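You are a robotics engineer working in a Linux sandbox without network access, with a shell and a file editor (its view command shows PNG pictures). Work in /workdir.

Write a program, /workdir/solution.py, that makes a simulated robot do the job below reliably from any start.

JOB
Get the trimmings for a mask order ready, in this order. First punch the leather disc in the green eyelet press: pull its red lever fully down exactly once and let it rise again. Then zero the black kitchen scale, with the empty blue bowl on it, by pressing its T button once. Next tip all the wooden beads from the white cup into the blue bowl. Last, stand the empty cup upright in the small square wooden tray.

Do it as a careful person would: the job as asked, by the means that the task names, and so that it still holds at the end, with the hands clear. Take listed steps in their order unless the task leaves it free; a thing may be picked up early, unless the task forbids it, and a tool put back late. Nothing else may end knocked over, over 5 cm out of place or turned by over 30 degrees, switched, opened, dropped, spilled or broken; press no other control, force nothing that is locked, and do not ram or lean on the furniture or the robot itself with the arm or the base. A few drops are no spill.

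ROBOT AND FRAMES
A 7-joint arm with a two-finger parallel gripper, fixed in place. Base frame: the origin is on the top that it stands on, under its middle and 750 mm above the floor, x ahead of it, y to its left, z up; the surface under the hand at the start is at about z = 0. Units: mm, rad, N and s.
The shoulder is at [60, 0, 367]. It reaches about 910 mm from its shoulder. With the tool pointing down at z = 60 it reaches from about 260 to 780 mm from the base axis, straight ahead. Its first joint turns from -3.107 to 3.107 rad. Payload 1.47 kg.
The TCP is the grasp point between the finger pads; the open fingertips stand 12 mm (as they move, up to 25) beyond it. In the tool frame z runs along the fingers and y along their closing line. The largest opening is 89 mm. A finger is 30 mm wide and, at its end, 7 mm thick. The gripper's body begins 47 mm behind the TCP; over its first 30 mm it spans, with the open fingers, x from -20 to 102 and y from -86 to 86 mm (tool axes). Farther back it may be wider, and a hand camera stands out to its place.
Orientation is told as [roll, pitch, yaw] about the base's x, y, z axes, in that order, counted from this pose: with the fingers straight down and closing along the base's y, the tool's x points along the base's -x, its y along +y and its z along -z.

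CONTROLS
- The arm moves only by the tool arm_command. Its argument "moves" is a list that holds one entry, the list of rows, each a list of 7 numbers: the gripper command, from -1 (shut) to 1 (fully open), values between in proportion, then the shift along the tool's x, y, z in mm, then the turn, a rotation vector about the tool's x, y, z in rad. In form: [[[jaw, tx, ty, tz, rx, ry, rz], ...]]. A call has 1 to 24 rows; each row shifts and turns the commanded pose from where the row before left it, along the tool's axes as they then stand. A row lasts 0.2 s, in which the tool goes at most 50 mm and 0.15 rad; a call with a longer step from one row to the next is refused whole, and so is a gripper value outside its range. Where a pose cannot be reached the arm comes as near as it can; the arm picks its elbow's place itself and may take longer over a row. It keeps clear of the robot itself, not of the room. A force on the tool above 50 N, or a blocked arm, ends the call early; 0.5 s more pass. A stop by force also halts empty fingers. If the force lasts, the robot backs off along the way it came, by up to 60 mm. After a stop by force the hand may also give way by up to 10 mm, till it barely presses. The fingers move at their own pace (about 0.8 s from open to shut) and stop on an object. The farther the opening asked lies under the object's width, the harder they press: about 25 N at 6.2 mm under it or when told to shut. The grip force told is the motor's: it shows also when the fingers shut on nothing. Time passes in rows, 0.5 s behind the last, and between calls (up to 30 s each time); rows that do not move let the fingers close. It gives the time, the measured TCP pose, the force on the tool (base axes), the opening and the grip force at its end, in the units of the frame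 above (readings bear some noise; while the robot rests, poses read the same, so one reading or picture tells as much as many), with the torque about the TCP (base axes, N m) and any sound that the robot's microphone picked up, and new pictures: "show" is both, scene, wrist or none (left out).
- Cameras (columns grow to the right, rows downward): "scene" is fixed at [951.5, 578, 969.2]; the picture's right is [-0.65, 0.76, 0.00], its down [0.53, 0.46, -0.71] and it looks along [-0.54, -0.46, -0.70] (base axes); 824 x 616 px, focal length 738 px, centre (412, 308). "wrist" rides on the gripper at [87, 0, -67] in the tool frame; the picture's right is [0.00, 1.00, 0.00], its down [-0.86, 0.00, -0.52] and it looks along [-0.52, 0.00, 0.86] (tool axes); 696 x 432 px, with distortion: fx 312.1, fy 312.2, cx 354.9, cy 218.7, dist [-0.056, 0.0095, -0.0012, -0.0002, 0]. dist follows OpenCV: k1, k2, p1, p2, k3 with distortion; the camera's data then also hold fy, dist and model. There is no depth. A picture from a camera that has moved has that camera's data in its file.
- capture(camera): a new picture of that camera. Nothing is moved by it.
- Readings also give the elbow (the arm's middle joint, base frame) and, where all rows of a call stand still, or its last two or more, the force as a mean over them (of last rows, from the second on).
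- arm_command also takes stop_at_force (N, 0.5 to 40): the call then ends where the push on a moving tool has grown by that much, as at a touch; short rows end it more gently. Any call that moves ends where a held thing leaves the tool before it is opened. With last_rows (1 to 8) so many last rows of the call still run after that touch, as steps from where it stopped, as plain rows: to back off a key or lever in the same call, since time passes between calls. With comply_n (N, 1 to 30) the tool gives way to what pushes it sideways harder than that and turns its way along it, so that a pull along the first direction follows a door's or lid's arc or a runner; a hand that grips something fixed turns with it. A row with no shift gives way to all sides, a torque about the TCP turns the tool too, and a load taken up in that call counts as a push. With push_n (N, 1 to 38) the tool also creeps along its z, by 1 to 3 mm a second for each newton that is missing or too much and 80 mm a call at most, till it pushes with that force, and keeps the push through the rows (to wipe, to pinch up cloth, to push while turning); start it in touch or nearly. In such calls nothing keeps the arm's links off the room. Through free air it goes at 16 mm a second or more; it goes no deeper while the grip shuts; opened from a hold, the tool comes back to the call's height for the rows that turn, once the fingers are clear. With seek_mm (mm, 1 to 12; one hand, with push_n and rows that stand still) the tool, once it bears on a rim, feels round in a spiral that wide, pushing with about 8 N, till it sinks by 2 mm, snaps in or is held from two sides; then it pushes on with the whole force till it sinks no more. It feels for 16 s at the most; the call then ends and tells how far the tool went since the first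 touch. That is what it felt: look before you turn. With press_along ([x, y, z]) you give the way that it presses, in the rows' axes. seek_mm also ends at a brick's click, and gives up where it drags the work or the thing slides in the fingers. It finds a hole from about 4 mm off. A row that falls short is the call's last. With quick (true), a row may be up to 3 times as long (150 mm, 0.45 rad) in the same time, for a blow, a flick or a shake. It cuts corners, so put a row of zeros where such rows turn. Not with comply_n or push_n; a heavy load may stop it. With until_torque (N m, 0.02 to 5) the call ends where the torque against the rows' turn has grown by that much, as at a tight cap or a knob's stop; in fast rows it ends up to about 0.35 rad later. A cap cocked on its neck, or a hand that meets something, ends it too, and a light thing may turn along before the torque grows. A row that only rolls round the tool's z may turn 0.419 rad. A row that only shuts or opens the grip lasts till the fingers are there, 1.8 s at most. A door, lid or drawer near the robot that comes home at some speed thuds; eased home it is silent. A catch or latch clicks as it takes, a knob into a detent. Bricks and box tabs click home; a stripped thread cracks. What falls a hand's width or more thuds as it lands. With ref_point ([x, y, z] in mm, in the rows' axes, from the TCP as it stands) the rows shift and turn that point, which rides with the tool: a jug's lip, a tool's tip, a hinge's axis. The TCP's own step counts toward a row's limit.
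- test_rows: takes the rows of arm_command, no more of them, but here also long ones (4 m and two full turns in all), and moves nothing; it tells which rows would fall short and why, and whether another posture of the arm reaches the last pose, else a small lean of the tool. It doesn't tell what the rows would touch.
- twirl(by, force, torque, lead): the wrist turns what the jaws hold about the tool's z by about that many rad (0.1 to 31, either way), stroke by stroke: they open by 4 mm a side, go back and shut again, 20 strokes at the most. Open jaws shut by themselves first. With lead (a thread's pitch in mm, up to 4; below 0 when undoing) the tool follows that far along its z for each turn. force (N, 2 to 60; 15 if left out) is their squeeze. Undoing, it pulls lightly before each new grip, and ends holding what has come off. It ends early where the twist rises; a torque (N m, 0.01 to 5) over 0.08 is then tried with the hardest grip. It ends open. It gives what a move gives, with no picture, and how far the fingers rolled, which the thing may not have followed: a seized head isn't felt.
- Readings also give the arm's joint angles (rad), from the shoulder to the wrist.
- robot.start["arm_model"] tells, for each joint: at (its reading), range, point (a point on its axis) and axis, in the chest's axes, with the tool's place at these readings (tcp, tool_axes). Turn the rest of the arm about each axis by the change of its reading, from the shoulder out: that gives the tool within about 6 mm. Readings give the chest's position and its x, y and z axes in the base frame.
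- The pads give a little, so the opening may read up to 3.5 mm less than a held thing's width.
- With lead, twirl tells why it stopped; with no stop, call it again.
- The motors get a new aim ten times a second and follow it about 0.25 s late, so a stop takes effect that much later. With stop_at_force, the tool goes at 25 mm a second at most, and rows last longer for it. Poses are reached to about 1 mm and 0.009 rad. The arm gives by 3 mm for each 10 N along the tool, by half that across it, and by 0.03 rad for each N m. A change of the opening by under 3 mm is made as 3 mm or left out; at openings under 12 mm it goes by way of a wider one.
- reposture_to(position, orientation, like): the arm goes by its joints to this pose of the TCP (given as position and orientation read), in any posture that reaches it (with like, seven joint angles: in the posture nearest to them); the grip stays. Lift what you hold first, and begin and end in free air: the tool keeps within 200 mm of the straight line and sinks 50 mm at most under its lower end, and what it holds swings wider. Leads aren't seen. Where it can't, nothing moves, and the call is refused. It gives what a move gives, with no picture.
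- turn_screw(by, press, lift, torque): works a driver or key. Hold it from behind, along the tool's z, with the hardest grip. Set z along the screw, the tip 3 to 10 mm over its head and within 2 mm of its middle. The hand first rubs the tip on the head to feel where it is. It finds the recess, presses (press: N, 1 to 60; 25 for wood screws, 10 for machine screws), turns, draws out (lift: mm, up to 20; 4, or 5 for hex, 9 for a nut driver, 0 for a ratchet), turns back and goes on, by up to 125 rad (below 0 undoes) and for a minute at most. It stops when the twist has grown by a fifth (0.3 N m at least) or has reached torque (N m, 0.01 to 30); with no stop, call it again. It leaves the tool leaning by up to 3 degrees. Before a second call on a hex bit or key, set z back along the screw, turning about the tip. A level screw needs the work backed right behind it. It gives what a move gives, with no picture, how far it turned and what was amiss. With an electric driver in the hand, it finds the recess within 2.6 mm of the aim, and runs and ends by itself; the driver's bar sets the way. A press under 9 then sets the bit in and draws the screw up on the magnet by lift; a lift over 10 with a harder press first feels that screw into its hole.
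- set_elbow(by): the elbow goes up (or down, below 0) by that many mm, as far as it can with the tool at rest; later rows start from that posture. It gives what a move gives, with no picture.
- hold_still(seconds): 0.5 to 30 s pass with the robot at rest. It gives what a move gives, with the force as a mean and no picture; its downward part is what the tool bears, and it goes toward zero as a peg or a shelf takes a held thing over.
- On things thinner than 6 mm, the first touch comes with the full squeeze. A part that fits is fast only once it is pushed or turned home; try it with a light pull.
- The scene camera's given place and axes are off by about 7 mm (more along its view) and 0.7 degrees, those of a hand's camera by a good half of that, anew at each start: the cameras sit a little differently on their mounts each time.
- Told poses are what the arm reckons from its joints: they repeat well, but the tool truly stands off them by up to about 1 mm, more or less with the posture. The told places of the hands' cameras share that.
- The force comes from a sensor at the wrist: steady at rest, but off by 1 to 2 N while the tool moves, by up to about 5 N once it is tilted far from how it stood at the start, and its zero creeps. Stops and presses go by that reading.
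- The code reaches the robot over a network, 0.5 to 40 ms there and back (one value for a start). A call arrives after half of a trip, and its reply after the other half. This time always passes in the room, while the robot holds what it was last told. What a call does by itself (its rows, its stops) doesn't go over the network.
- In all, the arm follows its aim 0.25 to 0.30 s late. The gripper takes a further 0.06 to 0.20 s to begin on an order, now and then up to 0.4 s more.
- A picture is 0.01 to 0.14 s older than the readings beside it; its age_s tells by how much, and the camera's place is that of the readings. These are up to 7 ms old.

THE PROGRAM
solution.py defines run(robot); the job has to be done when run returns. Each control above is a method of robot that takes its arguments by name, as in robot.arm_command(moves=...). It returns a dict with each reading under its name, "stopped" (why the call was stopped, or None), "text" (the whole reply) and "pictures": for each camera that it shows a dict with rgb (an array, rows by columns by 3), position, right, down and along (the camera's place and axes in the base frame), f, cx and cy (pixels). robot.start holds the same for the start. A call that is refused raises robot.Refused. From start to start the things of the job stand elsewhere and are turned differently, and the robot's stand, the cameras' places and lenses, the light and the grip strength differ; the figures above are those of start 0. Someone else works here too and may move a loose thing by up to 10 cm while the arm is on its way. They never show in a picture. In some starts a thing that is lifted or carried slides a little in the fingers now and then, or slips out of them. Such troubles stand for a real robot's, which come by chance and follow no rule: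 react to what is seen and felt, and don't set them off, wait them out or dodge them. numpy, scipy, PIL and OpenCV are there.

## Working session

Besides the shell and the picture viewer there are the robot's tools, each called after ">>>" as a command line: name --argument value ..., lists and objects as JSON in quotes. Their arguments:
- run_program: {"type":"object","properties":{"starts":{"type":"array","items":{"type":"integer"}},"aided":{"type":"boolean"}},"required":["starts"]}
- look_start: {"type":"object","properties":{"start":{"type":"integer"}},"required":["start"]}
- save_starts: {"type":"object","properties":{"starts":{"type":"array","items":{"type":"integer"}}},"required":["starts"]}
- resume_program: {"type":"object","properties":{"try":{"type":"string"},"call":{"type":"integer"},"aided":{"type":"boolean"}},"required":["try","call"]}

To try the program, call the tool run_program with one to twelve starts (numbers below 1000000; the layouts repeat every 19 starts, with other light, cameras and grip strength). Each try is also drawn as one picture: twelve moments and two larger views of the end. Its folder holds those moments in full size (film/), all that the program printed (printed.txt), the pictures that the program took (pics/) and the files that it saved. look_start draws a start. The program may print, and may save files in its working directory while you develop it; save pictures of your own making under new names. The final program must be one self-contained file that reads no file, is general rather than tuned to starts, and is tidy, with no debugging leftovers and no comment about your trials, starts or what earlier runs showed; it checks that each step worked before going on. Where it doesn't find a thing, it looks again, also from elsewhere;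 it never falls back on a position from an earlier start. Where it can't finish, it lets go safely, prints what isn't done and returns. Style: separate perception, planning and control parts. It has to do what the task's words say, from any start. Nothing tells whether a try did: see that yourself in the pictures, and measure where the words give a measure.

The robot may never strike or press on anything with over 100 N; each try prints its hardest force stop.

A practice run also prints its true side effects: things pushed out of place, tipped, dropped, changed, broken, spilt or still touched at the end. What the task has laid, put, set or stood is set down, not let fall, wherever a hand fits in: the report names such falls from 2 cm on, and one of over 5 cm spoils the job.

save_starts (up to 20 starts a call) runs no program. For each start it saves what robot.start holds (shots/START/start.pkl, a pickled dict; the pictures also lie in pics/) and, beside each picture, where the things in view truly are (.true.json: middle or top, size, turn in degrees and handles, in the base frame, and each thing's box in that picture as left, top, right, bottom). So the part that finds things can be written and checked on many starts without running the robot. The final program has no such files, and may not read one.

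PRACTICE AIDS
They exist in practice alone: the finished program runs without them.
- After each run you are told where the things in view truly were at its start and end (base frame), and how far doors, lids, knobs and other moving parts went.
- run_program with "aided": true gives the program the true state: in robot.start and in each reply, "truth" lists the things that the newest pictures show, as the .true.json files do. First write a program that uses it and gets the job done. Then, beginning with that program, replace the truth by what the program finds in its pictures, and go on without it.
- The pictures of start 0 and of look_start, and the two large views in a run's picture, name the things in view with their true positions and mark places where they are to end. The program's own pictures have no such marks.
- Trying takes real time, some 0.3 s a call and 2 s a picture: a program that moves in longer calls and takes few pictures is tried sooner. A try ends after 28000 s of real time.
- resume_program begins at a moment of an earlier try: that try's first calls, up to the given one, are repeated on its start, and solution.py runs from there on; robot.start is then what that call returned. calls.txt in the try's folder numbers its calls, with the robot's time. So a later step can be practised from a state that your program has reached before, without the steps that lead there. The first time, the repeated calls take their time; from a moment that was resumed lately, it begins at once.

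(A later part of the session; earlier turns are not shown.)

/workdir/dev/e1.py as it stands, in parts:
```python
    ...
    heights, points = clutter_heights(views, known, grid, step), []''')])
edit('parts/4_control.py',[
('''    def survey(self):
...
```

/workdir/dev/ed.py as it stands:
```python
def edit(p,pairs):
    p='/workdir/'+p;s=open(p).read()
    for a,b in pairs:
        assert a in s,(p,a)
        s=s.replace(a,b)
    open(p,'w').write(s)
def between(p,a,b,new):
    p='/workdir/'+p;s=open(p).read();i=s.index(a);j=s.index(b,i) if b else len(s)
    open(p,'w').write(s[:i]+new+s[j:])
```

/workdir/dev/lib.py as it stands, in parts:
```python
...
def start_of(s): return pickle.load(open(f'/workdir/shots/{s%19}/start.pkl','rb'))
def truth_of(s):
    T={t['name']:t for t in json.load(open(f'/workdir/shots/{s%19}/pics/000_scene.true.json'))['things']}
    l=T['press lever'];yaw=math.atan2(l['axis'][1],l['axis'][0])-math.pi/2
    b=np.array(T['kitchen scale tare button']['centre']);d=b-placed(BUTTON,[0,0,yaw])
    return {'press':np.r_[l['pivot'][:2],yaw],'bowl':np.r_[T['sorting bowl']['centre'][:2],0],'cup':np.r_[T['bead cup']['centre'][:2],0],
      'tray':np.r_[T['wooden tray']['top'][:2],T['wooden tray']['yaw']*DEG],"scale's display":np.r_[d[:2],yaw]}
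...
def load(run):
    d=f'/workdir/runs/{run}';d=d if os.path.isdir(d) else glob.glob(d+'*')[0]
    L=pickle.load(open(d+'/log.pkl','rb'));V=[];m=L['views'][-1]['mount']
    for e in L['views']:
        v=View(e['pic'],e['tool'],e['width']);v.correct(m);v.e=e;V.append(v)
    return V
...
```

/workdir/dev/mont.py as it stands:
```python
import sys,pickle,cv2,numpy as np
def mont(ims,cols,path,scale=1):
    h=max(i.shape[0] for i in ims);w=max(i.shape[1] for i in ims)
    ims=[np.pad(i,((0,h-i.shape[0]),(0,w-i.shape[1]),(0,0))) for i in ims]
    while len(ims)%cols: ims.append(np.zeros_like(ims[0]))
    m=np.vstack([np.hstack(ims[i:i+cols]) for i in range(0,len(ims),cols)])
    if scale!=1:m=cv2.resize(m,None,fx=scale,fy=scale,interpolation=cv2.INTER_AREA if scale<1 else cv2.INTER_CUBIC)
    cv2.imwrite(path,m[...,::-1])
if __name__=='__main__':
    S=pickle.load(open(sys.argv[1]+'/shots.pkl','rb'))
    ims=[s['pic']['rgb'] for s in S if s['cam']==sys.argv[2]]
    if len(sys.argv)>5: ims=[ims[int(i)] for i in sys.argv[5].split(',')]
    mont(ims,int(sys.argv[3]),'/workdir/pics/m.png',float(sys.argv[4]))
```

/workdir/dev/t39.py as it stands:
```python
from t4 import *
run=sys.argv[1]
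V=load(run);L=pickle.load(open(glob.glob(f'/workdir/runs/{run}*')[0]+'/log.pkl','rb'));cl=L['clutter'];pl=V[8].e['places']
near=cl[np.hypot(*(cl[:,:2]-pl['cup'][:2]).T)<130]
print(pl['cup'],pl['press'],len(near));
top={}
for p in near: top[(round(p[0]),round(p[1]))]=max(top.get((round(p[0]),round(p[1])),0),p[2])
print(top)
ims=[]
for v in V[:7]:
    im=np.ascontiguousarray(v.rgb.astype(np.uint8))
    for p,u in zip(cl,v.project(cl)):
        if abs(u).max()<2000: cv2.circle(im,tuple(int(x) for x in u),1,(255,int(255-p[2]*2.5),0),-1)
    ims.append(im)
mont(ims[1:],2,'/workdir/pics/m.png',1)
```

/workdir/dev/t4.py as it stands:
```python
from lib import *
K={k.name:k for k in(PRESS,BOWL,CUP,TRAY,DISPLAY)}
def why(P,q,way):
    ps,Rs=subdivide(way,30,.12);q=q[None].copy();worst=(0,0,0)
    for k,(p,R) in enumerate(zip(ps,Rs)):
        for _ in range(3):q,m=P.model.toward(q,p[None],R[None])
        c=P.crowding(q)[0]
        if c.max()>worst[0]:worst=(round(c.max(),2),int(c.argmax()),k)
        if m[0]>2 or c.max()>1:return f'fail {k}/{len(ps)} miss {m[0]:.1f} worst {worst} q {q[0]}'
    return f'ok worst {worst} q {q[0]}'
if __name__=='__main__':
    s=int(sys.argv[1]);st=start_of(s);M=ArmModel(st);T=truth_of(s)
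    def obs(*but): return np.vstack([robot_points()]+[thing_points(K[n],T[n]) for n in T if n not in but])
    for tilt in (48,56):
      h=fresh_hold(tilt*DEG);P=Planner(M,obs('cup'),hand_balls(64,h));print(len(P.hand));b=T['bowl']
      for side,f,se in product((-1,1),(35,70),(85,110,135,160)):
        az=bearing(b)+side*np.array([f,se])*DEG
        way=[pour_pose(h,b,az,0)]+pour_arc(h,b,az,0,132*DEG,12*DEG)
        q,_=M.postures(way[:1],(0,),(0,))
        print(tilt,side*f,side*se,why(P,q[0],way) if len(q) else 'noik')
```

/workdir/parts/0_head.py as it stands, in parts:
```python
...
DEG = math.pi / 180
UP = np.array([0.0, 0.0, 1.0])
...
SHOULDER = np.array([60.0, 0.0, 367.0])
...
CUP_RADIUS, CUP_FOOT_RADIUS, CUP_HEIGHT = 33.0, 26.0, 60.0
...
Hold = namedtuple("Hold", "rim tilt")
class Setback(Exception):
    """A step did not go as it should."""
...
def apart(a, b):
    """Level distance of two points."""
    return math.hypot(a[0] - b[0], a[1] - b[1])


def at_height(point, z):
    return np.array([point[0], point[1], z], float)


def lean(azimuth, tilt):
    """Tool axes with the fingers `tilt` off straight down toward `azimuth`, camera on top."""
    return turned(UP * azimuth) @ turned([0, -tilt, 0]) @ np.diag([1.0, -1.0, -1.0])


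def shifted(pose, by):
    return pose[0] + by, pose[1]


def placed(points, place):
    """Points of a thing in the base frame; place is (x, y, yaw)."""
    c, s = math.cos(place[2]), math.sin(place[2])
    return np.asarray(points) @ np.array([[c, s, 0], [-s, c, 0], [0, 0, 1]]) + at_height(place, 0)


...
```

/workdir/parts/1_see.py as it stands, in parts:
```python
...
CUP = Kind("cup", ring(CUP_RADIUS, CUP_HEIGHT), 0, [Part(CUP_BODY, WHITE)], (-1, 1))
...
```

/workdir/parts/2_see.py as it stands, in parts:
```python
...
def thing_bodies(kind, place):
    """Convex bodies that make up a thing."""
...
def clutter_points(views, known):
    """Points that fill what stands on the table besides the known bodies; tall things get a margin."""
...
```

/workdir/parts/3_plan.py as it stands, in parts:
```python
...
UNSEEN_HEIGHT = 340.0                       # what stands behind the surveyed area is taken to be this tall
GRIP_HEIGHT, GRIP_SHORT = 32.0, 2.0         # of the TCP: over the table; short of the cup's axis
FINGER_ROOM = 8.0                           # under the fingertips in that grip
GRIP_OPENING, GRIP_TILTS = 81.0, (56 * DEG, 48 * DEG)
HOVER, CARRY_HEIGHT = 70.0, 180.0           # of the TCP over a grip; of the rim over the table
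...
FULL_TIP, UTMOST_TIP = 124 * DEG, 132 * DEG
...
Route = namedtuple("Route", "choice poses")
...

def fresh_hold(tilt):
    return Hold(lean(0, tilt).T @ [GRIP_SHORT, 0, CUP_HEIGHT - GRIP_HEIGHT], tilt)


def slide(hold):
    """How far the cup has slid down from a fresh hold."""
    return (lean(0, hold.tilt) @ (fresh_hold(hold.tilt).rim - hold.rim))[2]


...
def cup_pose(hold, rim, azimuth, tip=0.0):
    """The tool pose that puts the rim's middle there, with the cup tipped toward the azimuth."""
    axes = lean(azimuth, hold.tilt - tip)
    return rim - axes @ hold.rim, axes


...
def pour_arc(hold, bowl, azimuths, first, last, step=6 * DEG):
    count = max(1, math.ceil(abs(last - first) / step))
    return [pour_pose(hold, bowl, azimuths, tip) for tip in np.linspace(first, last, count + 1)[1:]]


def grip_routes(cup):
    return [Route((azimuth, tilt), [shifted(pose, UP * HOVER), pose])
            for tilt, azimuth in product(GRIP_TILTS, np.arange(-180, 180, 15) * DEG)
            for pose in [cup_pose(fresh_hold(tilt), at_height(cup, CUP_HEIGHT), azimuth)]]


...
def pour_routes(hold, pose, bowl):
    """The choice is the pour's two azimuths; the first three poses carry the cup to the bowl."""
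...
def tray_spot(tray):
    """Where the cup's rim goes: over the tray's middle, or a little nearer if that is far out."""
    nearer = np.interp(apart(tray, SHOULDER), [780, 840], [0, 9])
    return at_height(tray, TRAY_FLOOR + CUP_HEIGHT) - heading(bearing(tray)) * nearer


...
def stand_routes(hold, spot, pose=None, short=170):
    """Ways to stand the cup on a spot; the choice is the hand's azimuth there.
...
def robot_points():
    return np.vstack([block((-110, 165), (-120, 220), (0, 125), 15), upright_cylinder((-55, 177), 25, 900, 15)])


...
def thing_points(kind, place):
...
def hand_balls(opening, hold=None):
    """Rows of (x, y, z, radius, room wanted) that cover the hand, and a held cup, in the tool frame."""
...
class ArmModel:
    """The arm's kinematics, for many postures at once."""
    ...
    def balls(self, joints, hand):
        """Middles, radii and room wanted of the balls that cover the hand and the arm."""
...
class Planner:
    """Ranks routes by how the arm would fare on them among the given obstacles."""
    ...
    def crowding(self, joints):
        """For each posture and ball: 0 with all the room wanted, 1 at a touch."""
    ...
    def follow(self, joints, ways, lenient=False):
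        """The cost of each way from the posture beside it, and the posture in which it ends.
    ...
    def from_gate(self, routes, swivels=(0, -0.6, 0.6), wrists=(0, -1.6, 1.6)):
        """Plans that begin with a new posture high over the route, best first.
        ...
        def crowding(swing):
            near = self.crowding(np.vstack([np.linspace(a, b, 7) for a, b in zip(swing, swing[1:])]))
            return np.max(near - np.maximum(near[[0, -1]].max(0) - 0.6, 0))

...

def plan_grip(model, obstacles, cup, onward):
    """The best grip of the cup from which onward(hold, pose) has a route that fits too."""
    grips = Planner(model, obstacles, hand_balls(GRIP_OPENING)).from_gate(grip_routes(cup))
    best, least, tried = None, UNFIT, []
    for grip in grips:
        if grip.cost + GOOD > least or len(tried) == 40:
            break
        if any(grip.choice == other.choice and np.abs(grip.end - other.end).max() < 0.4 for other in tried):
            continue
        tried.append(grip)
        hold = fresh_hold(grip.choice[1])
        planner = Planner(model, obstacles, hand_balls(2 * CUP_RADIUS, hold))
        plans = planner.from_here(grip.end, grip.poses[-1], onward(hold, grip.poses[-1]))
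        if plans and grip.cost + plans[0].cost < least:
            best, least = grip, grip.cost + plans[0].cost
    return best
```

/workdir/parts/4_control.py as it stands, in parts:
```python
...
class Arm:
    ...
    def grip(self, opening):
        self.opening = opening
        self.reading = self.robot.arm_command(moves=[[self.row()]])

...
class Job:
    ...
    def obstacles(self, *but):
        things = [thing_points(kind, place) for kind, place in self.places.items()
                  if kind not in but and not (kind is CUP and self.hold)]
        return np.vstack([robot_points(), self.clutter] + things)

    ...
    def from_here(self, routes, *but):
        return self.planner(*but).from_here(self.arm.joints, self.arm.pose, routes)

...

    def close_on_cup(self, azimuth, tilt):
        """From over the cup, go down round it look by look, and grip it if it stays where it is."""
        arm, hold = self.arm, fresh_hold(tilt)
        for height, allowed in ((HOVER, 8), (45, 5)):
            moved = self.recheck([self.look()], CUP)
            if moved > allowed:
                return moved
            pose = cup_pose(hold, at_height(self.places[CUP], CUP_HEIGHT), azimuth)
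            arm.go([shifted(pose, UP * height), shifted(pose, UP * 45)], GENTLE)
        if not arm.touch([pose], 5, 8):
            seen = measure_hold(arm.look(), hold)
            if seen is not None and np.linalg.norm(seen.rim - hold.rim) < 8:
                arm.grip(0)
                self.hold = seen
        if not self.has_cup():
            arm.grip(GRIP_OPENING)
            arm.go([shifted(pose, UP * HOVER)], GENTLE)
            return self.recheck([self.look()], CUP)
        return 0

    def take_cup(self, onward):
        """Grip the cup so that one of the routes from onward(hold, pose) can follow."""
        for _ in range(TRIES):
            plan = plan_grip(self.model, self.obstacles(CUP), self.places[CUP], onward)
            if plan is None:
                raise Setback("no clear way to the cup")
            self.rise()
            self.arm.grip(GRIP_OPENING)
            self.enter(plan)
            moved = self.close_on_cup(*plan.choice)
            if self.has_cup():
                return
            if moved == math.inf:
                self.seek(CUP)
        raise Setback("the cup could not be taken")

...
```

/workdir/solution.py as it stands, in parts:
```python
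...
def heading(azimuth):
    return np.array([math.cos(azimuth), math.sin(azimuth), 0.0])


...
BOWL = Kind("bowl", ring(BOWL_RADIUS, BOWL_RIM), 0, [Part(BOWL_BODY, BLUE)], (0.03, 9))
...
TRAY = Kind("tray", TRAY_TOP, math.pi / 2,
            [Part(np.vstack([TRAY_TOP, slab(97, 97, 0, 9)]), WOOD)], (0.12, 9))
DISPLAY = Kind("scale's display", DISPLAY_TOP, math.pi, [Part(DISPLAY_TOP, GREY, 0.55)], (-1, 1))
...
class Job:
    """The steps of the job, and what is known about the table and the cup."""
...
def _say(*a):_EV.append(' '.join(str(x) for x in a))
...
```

View /workdir/pics/m.png

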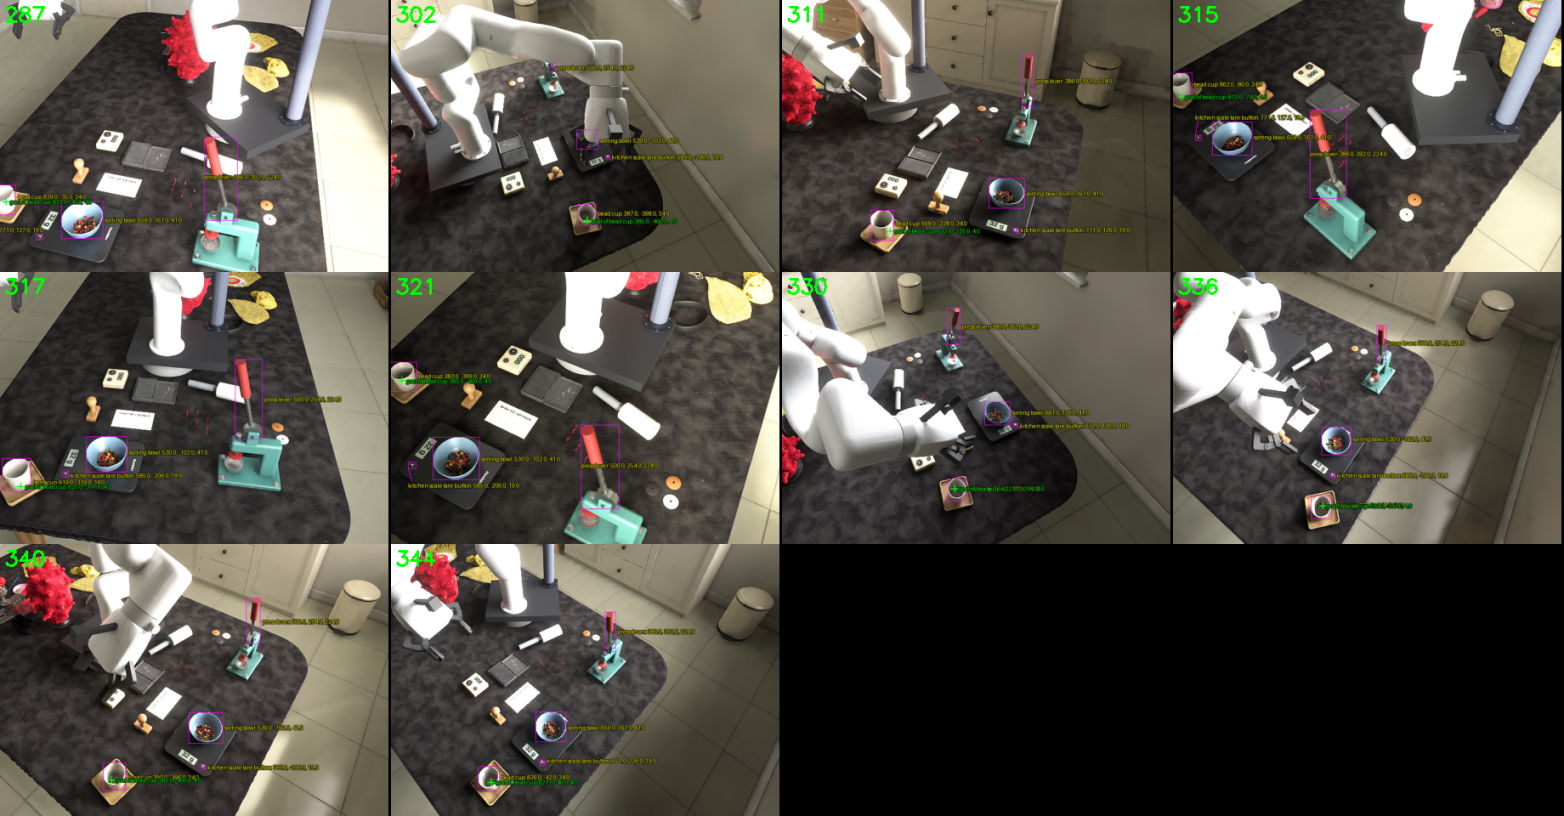

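```bash
cd /workdir/dev; sed -i 's/^print(top)//' t39.py; python3 t39.py 024_start311; cat > t47.py <<'E'
from t4 import *
for run in sys.argv[1:]:
    V=load(run);s=int(run.split('start')[1]);cl=pickle.load(open(f'/workdir/runs/{run}/log.pkl','rb'))['clutter'];pl=V[8].e['places']
    M=ArmModel(start_of(s));obs=np.vstack([robot_points(),cl]+[thing_points(K[n],pl[n]) for n in pl if n!='cup'])
    P=Planner(M,obs,hand_balls(81));G=P.from_gate(grip_routes(pl['cup']))
    seen={}
    for g in G: seen.setdefault(tuple(np.round(np.array(g.choice)/DEG)),round(g.cost,2))
    print(run,{(int(a),int(b)):float(c) for (a,b),c in seen.items()})
    g=[g for g in G if abs(g.choice[0]/DEG-165)<1][0];c=P.crowding(g.end[None])[0];m=M.balls(g.end[None],P.hand)[0][0]
    for i in np.flatnonzero(c>.1):print(i,c[i].round(2),m[i],obs[P.tree.query(m[i])[1]])
E
python3 t47.py 024_start311 024_start330
```

```text
[239.14 269.11   0.01] [375.92 402.43   5.49] 1235
024_start311 {(-180, 48): 2.91, (165, 56): 3.58, (-180, 56): 3.75, (165, 48): 3.78, (-90, 48): 8.85, (-90, 56): 10.1}
1 0.28 [228.34 226.97  21.32] [214. 216.  22.]
3 0.54 [219.7  229.28  34.59] [214. 216.  34.]
5 0.45 [237.38 223.51  37.46] [226. 204.  40.]
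7 0.48 [251.84 213.43  48.65] [232. 198.  46.]
024_start330 {(165, 48): 0.43, (165, 56): 0.44, (-180, 48): 2.84, (150, 48): 2.93, (-180, 56): 3.68, (150, 56): 3.85, (-90, 48): 8.06, (-90, 56): 9.42}
```

View /workdir/pics/m.png

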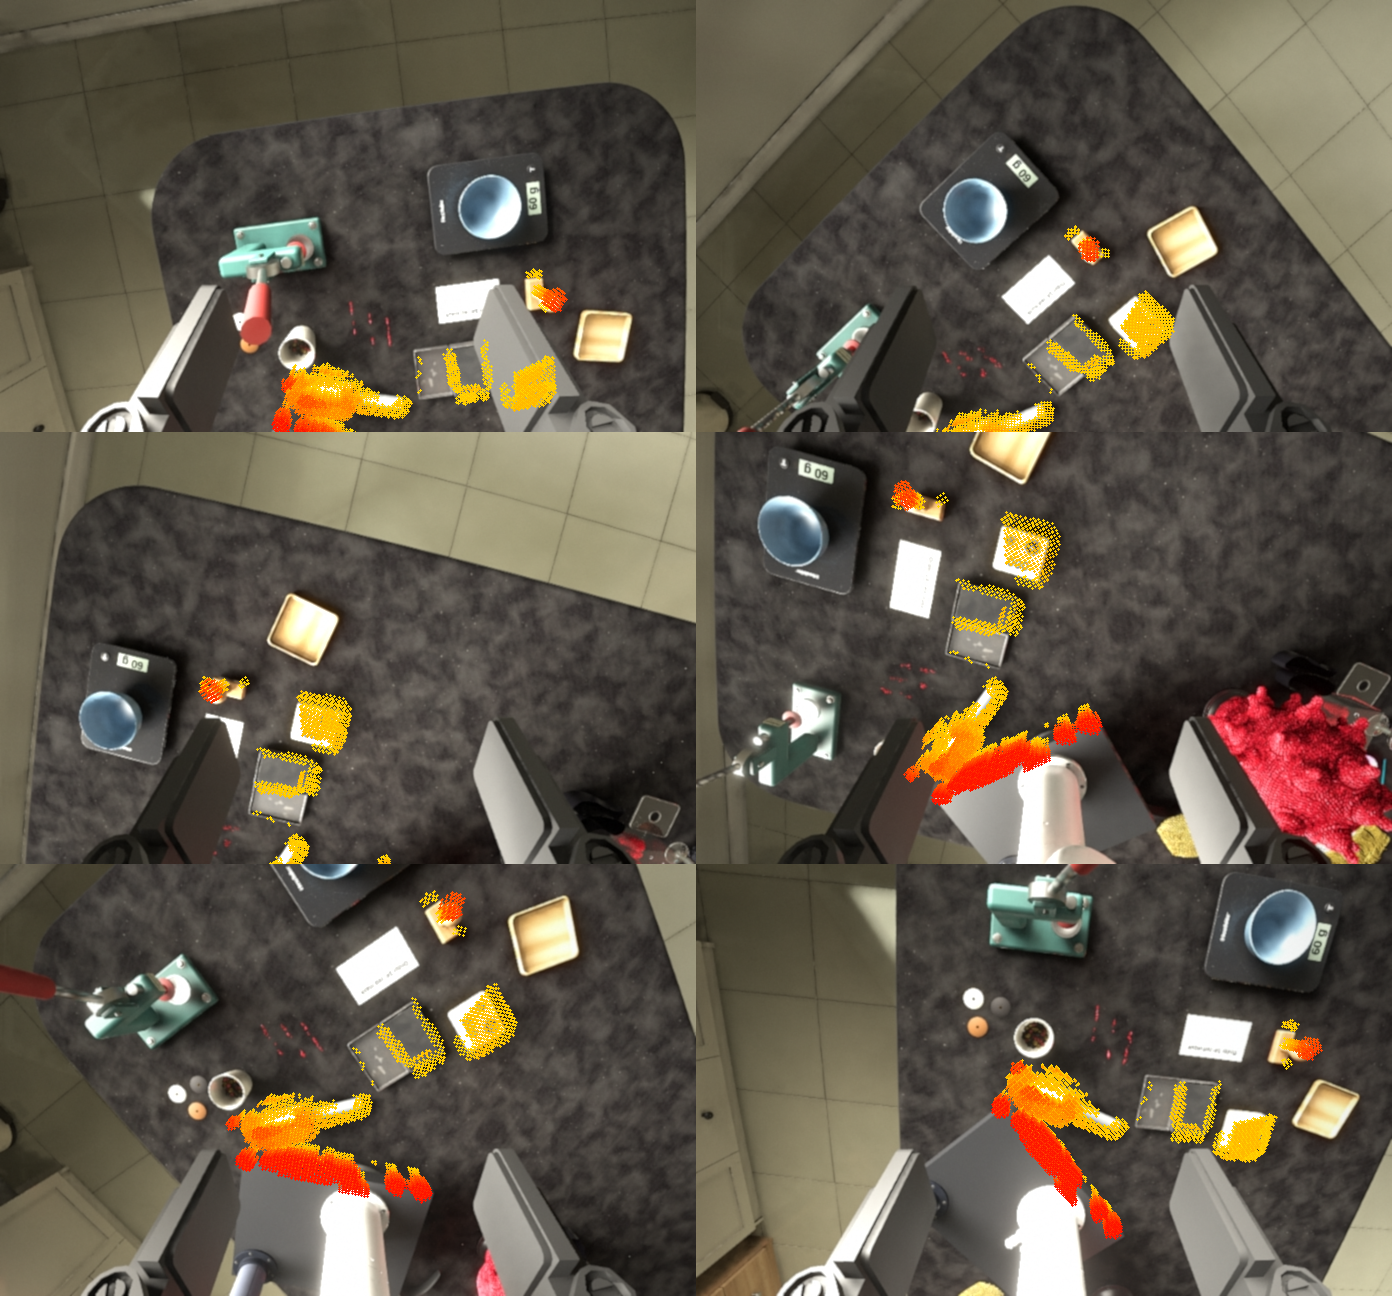

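```bash
cd /workdir/dev; cat > t48.py <<'E'
from t4 import *
for s in range(19):
    T=truth_of(s);D=T["scale's display"];loc=lambda p:placed(at_height(p-D,0),[0,0,-D[2]])[:2].round()
    print(s,round(D[2]/DEG),'D',D[:2].round(),'cup',T['cup'][:2].round(),loc(T['cup']),'tray',T['tray'][:2].round(),loc(T['tray']),'press',loc(T['press']),'bowl',loc(T['bowl']))
E
python3 t48.py
```

```text
0 -45 D [732.  17.] cup [347. 195.] [-398. -146.] tray [ 699. -192.] [ 124. -171.] press [-475.  -29.] bowl [-103.    0.]
1 -90 D [ 530. -206.] cup [376. 144.] [-350. -153.] tray [ 618. -364.] [158.  88.] press [-476.  -29.] bowl [-104.    1.]
2 -45 D [732.  87.] cup [350. 227.] [-369. -171.] tray [827. -40.] [157. -22.] press [-476.  -29.] bowl [-104.    1.]
3 -90 D [ 530. -206.] cup [551. 107.] [-313.   22.] tray [ 610. -428.] [222.  80.] press [-476.  -29.] bowl [-104.    1.]
4 -45 D [768.  52.] cup [535. 210.] [-276.  -53.] tray [ 795. -315.] [ 279. -240.] press [-477.  -29.] bowl [-105.    0.]
5 -45 D [732.  87.] cup [373. 242.] [-363. -144.] tray [839.  13.] [128.  24.] press [-476.  -29.] bowl [-104.    1.]
6 -45 D [768.  52.] cup [316. 259.] [-466. -173.] tray [899. -26.] [148.  38.] press [-477.  -29.] bowl [-105.    0.]
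7 -45 D [732.  87.] cup [238. 269.] [-478. -220.] tray [ 612. -225.] [ 136. -305.] press [-476.  -29.] bowl [-104.    1.]
8 -45 D [732.  87.] cup [502. 266.] [-289.  -36.] tray [ 689. -108.] [ 107. -168.] press [-476.  -29.] bowl [-104.    1.]
9 -45 D [732.  88.] cup [351. 205.] [-352. -186.] tray [ 794. -105.] [180. -92.] press [-475.  -29.] bowl [-103.    0.]
10 -45 D [732.  87.] cup [430. 215.] [-304. -123.] tray [ 695. -261.] [ 220. -272.] press [-476.  -29.] bowl [-104.    1.]
11 -45 D [732.  87.] cup [586. 308.] [-260.   53.] tray [870. -74.] [211. -16.] press [-476.  -29.] bowl [-104.    1.]
12 -90 D [ 530. -206.] cup [456. 146.] [-352.  -73.] tray [ 344. -400.] [ 194. -186.] press [-476.  -29.] bowl [-104.    1.]
13 -90 D [ 530. -206.] cup [419. 196.] [-402. -110.] tray [ 620. -317.] [111.  90.] press [-476.  -29.] bowl [-104.    1.]
14 -90 D [ 530. -206.] cup [569. 131.] [-337.   40.] tray [ 596. -439.] [233.  66.] press [-476.  -29.] bowl [-104.    1.]
15 -45 D [732.  88.] cup [506. 343.] [-340.   21.] tray [ 680. -223.] [ 183. -256.] press [-475.  -29.] bowl [-103.    0.]
16 -45 D [732.  87.] cup [482. 206.] [-261.  -92.] tray [ 743. -182.] [ 198. -182.] press [-476.  -29.] bowl [-104.    1.]
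17 -90 D [ 530. -206.] cup [421. 280.] [-486. -108.] tray [ 385. -400.] [ 194. -144.] press [-476.  -29.] bowl [-104.    1.]
18 -45 D [732.  87.] cup [276. 307.] [-478. -167.] tray [ 630. -313.] [ 211. -355.] press [-476.  -29.] bowl [-104.    1.]
```

```bash
cd /workdir/dev; cat > t49.py <<'E'
from t4 import *
rng=np.random.default_rng(int(sys.argv[1]));N=int(sys.argv[2])
runs=['024_start330','024_start321','024_start344','020_start209','023_start289','024_start336']
data=[]
for run in runs:
    V=load(run);s=int(run.split('start')[1]);pl=[v.e['places'] for v in V if 'approach_lever' in v.e['who']][0]
    cl=clutter_points(V[:7],[b for n,p in pl.items() for b in thing_bodies(K[n],p)]);data.append((run,s,pl,cl))
for i in range(N):
    run,s,pl,cl=data[i%len(data)];pl=dict(pl);D=pl["scale's display"];M=ArmModel(start_of(s))
    fixed=np.vstack([robot_points(),cl]+[thing_points(K[n],pl[n]) for n in pl if n not in('cup','tray')]);low=cKDTree(fixed[fixed[:,2]<70][:,:2])
    while 1:
        lc=np.array([rng.uniform(-500,-245),rng.uniform(-240,75),0]);c=placed(lc,D)
        if low.query(c[:2])[0]>32:break
    while 1:
        lt=np.array([rng.uniform(100,285),rng.uniform(-365,100),0]);t=placed(lt,D)
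        if low.query(t[:2])[0]>68 and apart(t,SHOULDER)<845:break
    pl['cup']=c;pl['tray']=np.r_[t[:2],rng.uniform(0,2)]
    ob=lambda *but:np.vstack([robot_points(),cl]+[thing_points(K[n],pl[n]) for n in pl if n not in but])
    t0=time.process_time();g=plan_grip(M,ob('cup'),c,lambda h,p:pour_routes(h,p,pl['bowl']));dt=time.process_time()-t0
    msg=f"{run[4:]} cup {lc[:2].round()} gap {low.query(c[:2])[0]-33:.0f} tray {lt[:2].round()} dt {dt:.0f}"
    if g is None:
        print(msg,'NOGRIP',len(Planner(M,ob('cup'),hand_balls(81)).from_gate(grip_routes(c))),flush=True);continue
    h=fresh_hold(g.choice[1]);P=Planner(M,ob('cup'),hand_balls(60,h));p=P.from_here(g.end,g.poses[-1],pour_routes(h,g.poses[-1],pl['bowl']))[0]
    back=pour_arc(h,pl['bowl'],p.choice,UTMOST_TIP,0);e=P.follow(p.end[None],[back])[1][0]
    P=Planner(M,ob('cup','tray'),hand_balls(60,h));st=P.from_here(e,back[-1],stand_routes(h,tray_spot(pl['tray']),back[-1]))
    sg=st or P.from_gate(stand_routes(h,tray_spot(pl['tray'])))
    print(msg,f"grip {g.cost:.1f}",np.round(np.array(g.choice)/DEG),f"pour {p.cost:.1f}",'stand',('direct' if st else 'gate'),f"{sg[0].cost:.1f}" if sg else 'NOSTAND',flush=True)
E
(OMP_NUM_THREADS=1 python3 -W ignore t49.py 0 48 > o0 &  OMP_NUM_THREADS=1 python3 -W ignore t49.py 1 48 > o1; wait); cat o0 o1 | awk '{f=0; if($0~/NO/)f=1; for(i=1;i<=NF;i++) if(($i=="grip"||$i=="pour"||$i=="direct"||$i=="gate") && $(i+1)>4)f=1; if(f)print}'; cat o0 o1 | wc -l; grep -c gate o0 o1
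```

```text
start336 cup [-250.  -24.] gap 19 tray [220. -45.] dt 2 grip 0.5 [-45.  48.] pour 4.6 stand direct 1.7
start330 cup [-366. -142.] gap 42 tray [190.  49.] dt 9 grip 0.5 [150.  56.] pour 1.0 stand direct 5.4
start321 cup [-414. -117.] gap 3 tray [ 265. -259.] dt 11 grip 2.6 [-15.  48.] pour 4.4 stand direct 0.2
start289 cup [-449.   57.] gap 8 tray [ 168. -316.] dt 0 NOGRIP 0
start209 cup [-251.    4.] gap 20 tray [ 157. -240.] dt 4 grip 2.4 [ 0. 48.] pour 4.2 stand direct 0.2
start330 cup [-478. -116.] gap 3 tray [ 262. -145.] dt 5 grip 5.6 [90. 48.] pour 8.6 stand gate 0.3
start330 cup [-369.   59.] gap 25 tray [127.  76.] dt 13 grip 1.3 [105.  56.] pour 1.4 stand direct 4.1
start344 cup [-466. -113.] gap -0 tray [ 138. -243.] dt 4 grip 4.5 [45. 48.] pour 5.9 stand direct 0.3
start289 cup [-459.   66.] gap 17 tray [ 195. -311.] dt 0 NOGRIP 0
start209 cup [-458. -122.] gap 8 tray [159. -44.] dt 7 grip 8.0 [105.  48.] pour 8.6 stand direct 2.5
start336 cup [-353.   66.] gap 42 tray [243.   3.] dt 9 grip 0.4 [105.  56.] pour 1.2 stand direct 4.7
start336 cup [-421. -115.] gap 1 tray [ 274. -271.] dt 7 grip 2.4 [-15.  48.] pour 4.2 stand direct 0.2
start321 cup [-372. -235.] gap 40 tray [191.  87.] dt 3 grip 0.5 [135.  56.] pour 1.0 stand direct 4.8
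start289 cup [-294.  -41.] gap 64 tray [167. -11.] dt 13 grip 0.6 [60. 56.] pour 1.1 stand direct 4.6
start344 cup [-481.   63.] gap 15 tray [200.  -5.] dt 0 NOGRIP 0
start289 cup [-460.   60.] gap 11 tray [ 129. -128.] dt 0 NOGRIP 0
96
o0:11
o1:11
```

```bash
cd /workdir/dev; cat > t50.py <<'E'
import lib
from t4 import *
cases=[('023_start289',-449,57),('023_start289',-459,66),('024_start344',-481,63),('024_start321',-470,55),('024_start330',-420,52),('020_start209',-400,50),('024_start330',-478,-116),('024_start344',-466,-113),('020_start209',-458,-122),('024_start344',-420,-110),('024_start344',-500,-110)]
for run,x,y in cases[int(sys.argv[1])::2]:
    V=load(run);s=int(run.split('start')[1]);pl=dict([v.e['places'] for v in V if 'approach_lever' in v.e['who']][0])
    cl=clutter_points(V[:7],[b for n,p in pl.items() for b in thing_bodies(K[n],p)]);M=ArmModel(start_of(s))
    c=placed([x,y,0],pl["scale's display"]);obs=np.vstack([robot_points(),cl]+[thing_points(K[n],pl[n]) for n in pl if n!='cup']);o=[]
    for H,tilts in ((32,(56,48)),(42,(56,48)),(46,(56,48)),(42,(40,))):
        lib.GRIP_HEIGHT=H;lib.GRIP_TILTS=np.array(tilts)*DEG
        g=plan_grip(M,obs,c,lambda h,p:pour_routes(h,p,pl['bowl']));n=len(Planner(M,obs,hand_balls(81)).from_gate(grip_routes(c)))
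        o.append(f"H{H} n{n} "+(f"{g.cost:.1f} {np.round(np.array(g.choice)/DEG)}" if g else 'none'))
    print(run,x,y,' | '.join(o),flush=True)
E
(OMP_NUM_THREADS=1 python3 -W ignore t50.py 0 > o0 &  OMP_NUM_THREADS=1 python3 -W ignore t50.py 1 > o1; wait); cat o0 o1
```

```text
023_start289 -449 57 H32 n0 none | H42 n0 none | H46 n0 none | H42 n0 none
024_start344 -481 63 H32 n0 none | H42 n0 none | H46 n0 none | H42 n0 none
024_start330 -420 52 H32 n0 none | H42 n12 4.8 [135.  56.] | H46 n12 4.4 [135.  56.] | H42 n0 none
024_start330 -478 -116 H32 n24 5.4 [90. 48.] | H42 n49 2.9 [90. 48.] | H46 n50 2.6 [90. 48.] | H42 n46 0.8 [105.  40.]
020_start209 -458 -122 H32 n21 8.0 [105.  48.] | H42 n34 2.4 [120.  56.] | H46 n35 1.9 [120.  56.] | H42 n40 0.5 [90. 40.]
024_start344 -500 -110 H32 n5 8.8 [45. 48.] | H42 n34 2.7 [105.  56.] | H46 n33 2.2 [105.  56.] | H42 n30 1.6 [90. 40.]
023_start289 -459 66 H32 n0 none | H42 n0 none | H46 n0 none | H42 n0 none
024_start321 -470 55 H32 n12 4.8 [120.  56.] | H42 n24 0.9 [120.  48.] | H46 n24 0.5 [120.  48.] | H42 n6 0.9 [120.  40.]
020_start209 -400 50 H32 n15 5.4 [150.  48.] | H42 n26 0.6 [135.  48.] | H46 n26 0.5 [135.  48.] | H42 n18 0.5 [135.  40.]
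024_start344 -466 -113 H32 n15 4.5 [45. 48.] | H42 n44 2.3 [90. 48.] | H46 n49 1.1 [105.  48.] | H42 n46 1.3 [105.  40.]
024_start344 -420 -110 H32 n54 1.1 [90. 48.] | H42 n94 1.1 [90. 48.] | H46 n86 0.9 [120.  56.] | H42 n56 0.4 [90. 40.]
```

```bash
cd /workdir/dev; python3 - <<'E'
from ed import *
edit('parts/3_plan.py',[
('''GRIP_HEIGHT, GRIP_SHORT = 32.0, 2.0         # of the TCP: over the table; short of the cup's axis
FINGER_ROOM = 8.0                           # under the fingertips in that grip
''','''LOW_GRIP, HIGH_GRIP = 32.0, 41.0            # the TCP's height on the cup: the safer one; where that has no room
GRIP_SHORT, FINGER_ROOM = 2.0, 8.0          # of the TCP from the cup's axis; under the fingertips in the low grip
'''),
('''def fresh_hold(tilt):
    return Hold(lean(0, tilt).T @ [GRIP_SHORT, 0, CUP_HEIGHT - GRIP_HEIGHT], tilt)
''','''def fresh_hold(tilt, height=LOW_GRIP):
    return Hold(lean(0, tilt).T @ [GRIP_SHORT, 0, CUP_HEIGHT - height], tilt)
'''),
('''"""How far the cup has slid down from a fresh hold."""''','''"""How much lower the cup sits in the fingers than in a fresh low grip."""'''),
('''def grip_routes(cup):
    return [Route((azimuth, tilt), [shifted(pose, UP * HOVER), pose])''','''def grip_routes(cup, height):
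    return [Route((azimuth, tilt, height), [shifted(pose, UP * HOVER), pose])'''),
('''cup_pose(fresh_hold(tilt), at_height(cup, CUP_HEIGHT), azimuth)]]''','''cup_pose(fresh_hold(tilt, height), at_height(cup, CUP_HEIGHT), azimuth)]]'''),
('''def plan_grip(model, obstacles, cup, onward):
    """The best grip of the cup from which onward(hold, pose) has a route that fits too."""
    grips = Planner(model, obstacles, hand_balls(GRIP_OPENING)).from_gate(grip_routes(cup))
''','''def plan_grip(model, obstacles, routes, onward):
    """The best grip of the cup from which onward(hold, pose) has a route that fits too, or None."""
    grips = Planner(model, obstacles, hand_balls(GRIP_OPENING)).from_gate(routes)
'''),
('hold = fresh_hold(grip.choice[1])','hold = fresh_hold(*grip.choice[1:])'),
])
edit('parts/4_control.py',[
('''    def close_on_cup(self, azimuth, tilt):''','''    def choose_grip(self, onward):
        for height in (LOW_GRIP, HIGH_GRIP):
            plan = plan_grip(self.model, self.obstacles(CUP), grip_routes(self.places[CUP], height), onward)
            if plan is not None:
                return plan
        raise Setback("no clear way to the cup")

    def close_on_cup(self, azimuth, *grip):'''),
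('arm, hold = self.arm, fresh_hold(tilt)','arm, hold = self.arm, fresh_hold(*grip)'),
('''            plan = plan_grip(self.model, self.obstacles(CUP), self.places[CUP], onward)
            if plan is None:
                raise Setback("no clear way to the cup")
''','''            plan = self.choose_grip(onward)
'''),
])
E
./build.sh; awk 'length>120' ../parts/*.py; grep -n GRIP_HEIGHT ../parts/*.py; cat res.py; cat sum.py
```

```text
built
"""res.py run viewindex  : prints a _run preamble restoring the state at that view"""
import sys,pickle,numpy as np
e=pickle.load(open(f'/workdir/runs/{sys.argv[1]}/log.pkl','rb'));v=e['views'][int(sys.argv[2])]
N={'press':'PRESS','bowl':'BOWL','cup':'CUP','tray':'TRAY',"scale's display":'DISPLAY'}
print('def _setup(robot):\n    job=Job(robot);job.arm.mount=np.array(%s)'%np.round(v['mount'],3).tolist())
print('    job.places={%s}'%','.join(f'{N[k]}:np.array({np.round(p,4).tolist()})' for k,p in v['places'].items()))
print('    job.arm.opening=%s'%(0 if v['hold'] or v['width']<5 else round(v['width'])))
if v['hold']:print('    job.hold=Hold(np.array(%s),%s)'%(np.round(v['hold'][0],2).tolist(),v['hold'][1]))
print('    return job')
import sys,glob,re,os
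for d in sorted(glob.glob(f'/workdir/runs/{sys.argv[1]}_start*'),key=lambda d:int(d.split('start')[1])):
    s=int(d.split('start')[1])
    if not os.path.exists(d+'/events.txt'):print(s,'no events');continue
    L=open(d+'/events.txt').read().replace('np.float64','').split('\n');g=lambda k:[l.strip() for l in L if k in l]
    H=[re.findall(r'-?\d+\.\d*',l)[:3] for l in g('  hold (')];H=[[float(x) for x in h] for h in H]
    grips=[re.findall(r'-?\d+\.\d*',l)[:3] for l in g('grip plan')]
    pl=[re.search(r'plan (\S+).*?\(\(?(-?[\d.]+)',l) for l in g('  plan ') if 'None' not in l[-6:]]
    print(s,f'L{s%19}','views',len(g('  view')),'grip',*['/'.join(x) for x in grips],'maxcost',max([float(m[2]) for m in pl if m]or[0]),'zero',*[l.split()[-1] for l in g('reads_zero')],'T',*['-' if 'None' in l else '+' for l in g('  button')],'beads',*[l.split()[-1][0] for l in g('  beads')],'nohold',len(g('hold None')),'last',H and H[-1],*g('SETBACK'),*g('Traceback'),*[l[-40:] for l in g('  move') if 'STOP' in l and 'stop_at' not in l])
```

```bash
cd /workdir/dev; cat > stress.py <<'E'


_tb0,_sc0,_cg0,_ck0=Job.tip_beads,Job.stand_cup,Job.choose_grip,Job.check_grip
def _rng(job):
    if not hasattr(job,'rng'):job.rng=np.random.default_rng(int(abs(job.arm.mount[0])*1e6));job.mode=int(job.rng.integers(3));_say('MODE',job.mode)
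    return job.rng
def _off(job,kind,lo,hi):
    r=_rng(job)
    others=cKDTree(job.obstacles(kind,*([DISPLAY] if kind is BOWL else []))[:,:2])
    for _ in range(200):
        d=heading(r.uniform(0,6.28))*r.uniform(lo,hi)
        if others.query((job.places[kind]+d)[:2])[0]>(70 if kind is TRAY else 45) and apart(job.places[kind]+d,SHOULDER)<830:break
    job.places[kind]=job.places[kind]+d;_say('FALSIFY',kind.name,d)
def _t(job):
    _off(job,CUP,50,100);_off(job,BOWL,30,70);_tb0(job)
def _s2(job):
    _off(job,TRAY,60,100);_sc0(job)
def _c(job,onward):
    if job.mode==1:
        p=plan_grip(job.model,job.obstacles(CUP),grip_routes(job.places[CUP],HIGH_GRIP),onward)
        if p:return p
    return _cg0(job,onward)
def _k(job):
    _ck0(job)
    if job.mode==2:job.mode=0;raise Setback('forced')
Job.tip_beads,Job.stand_cup,Job.choose_grip,Job.check_grip=_t,_s2,_c,_k
E
cat stress.py >> ../solution.py; cd ..; python3 -c "import solution"
```

```text
(no output)
```

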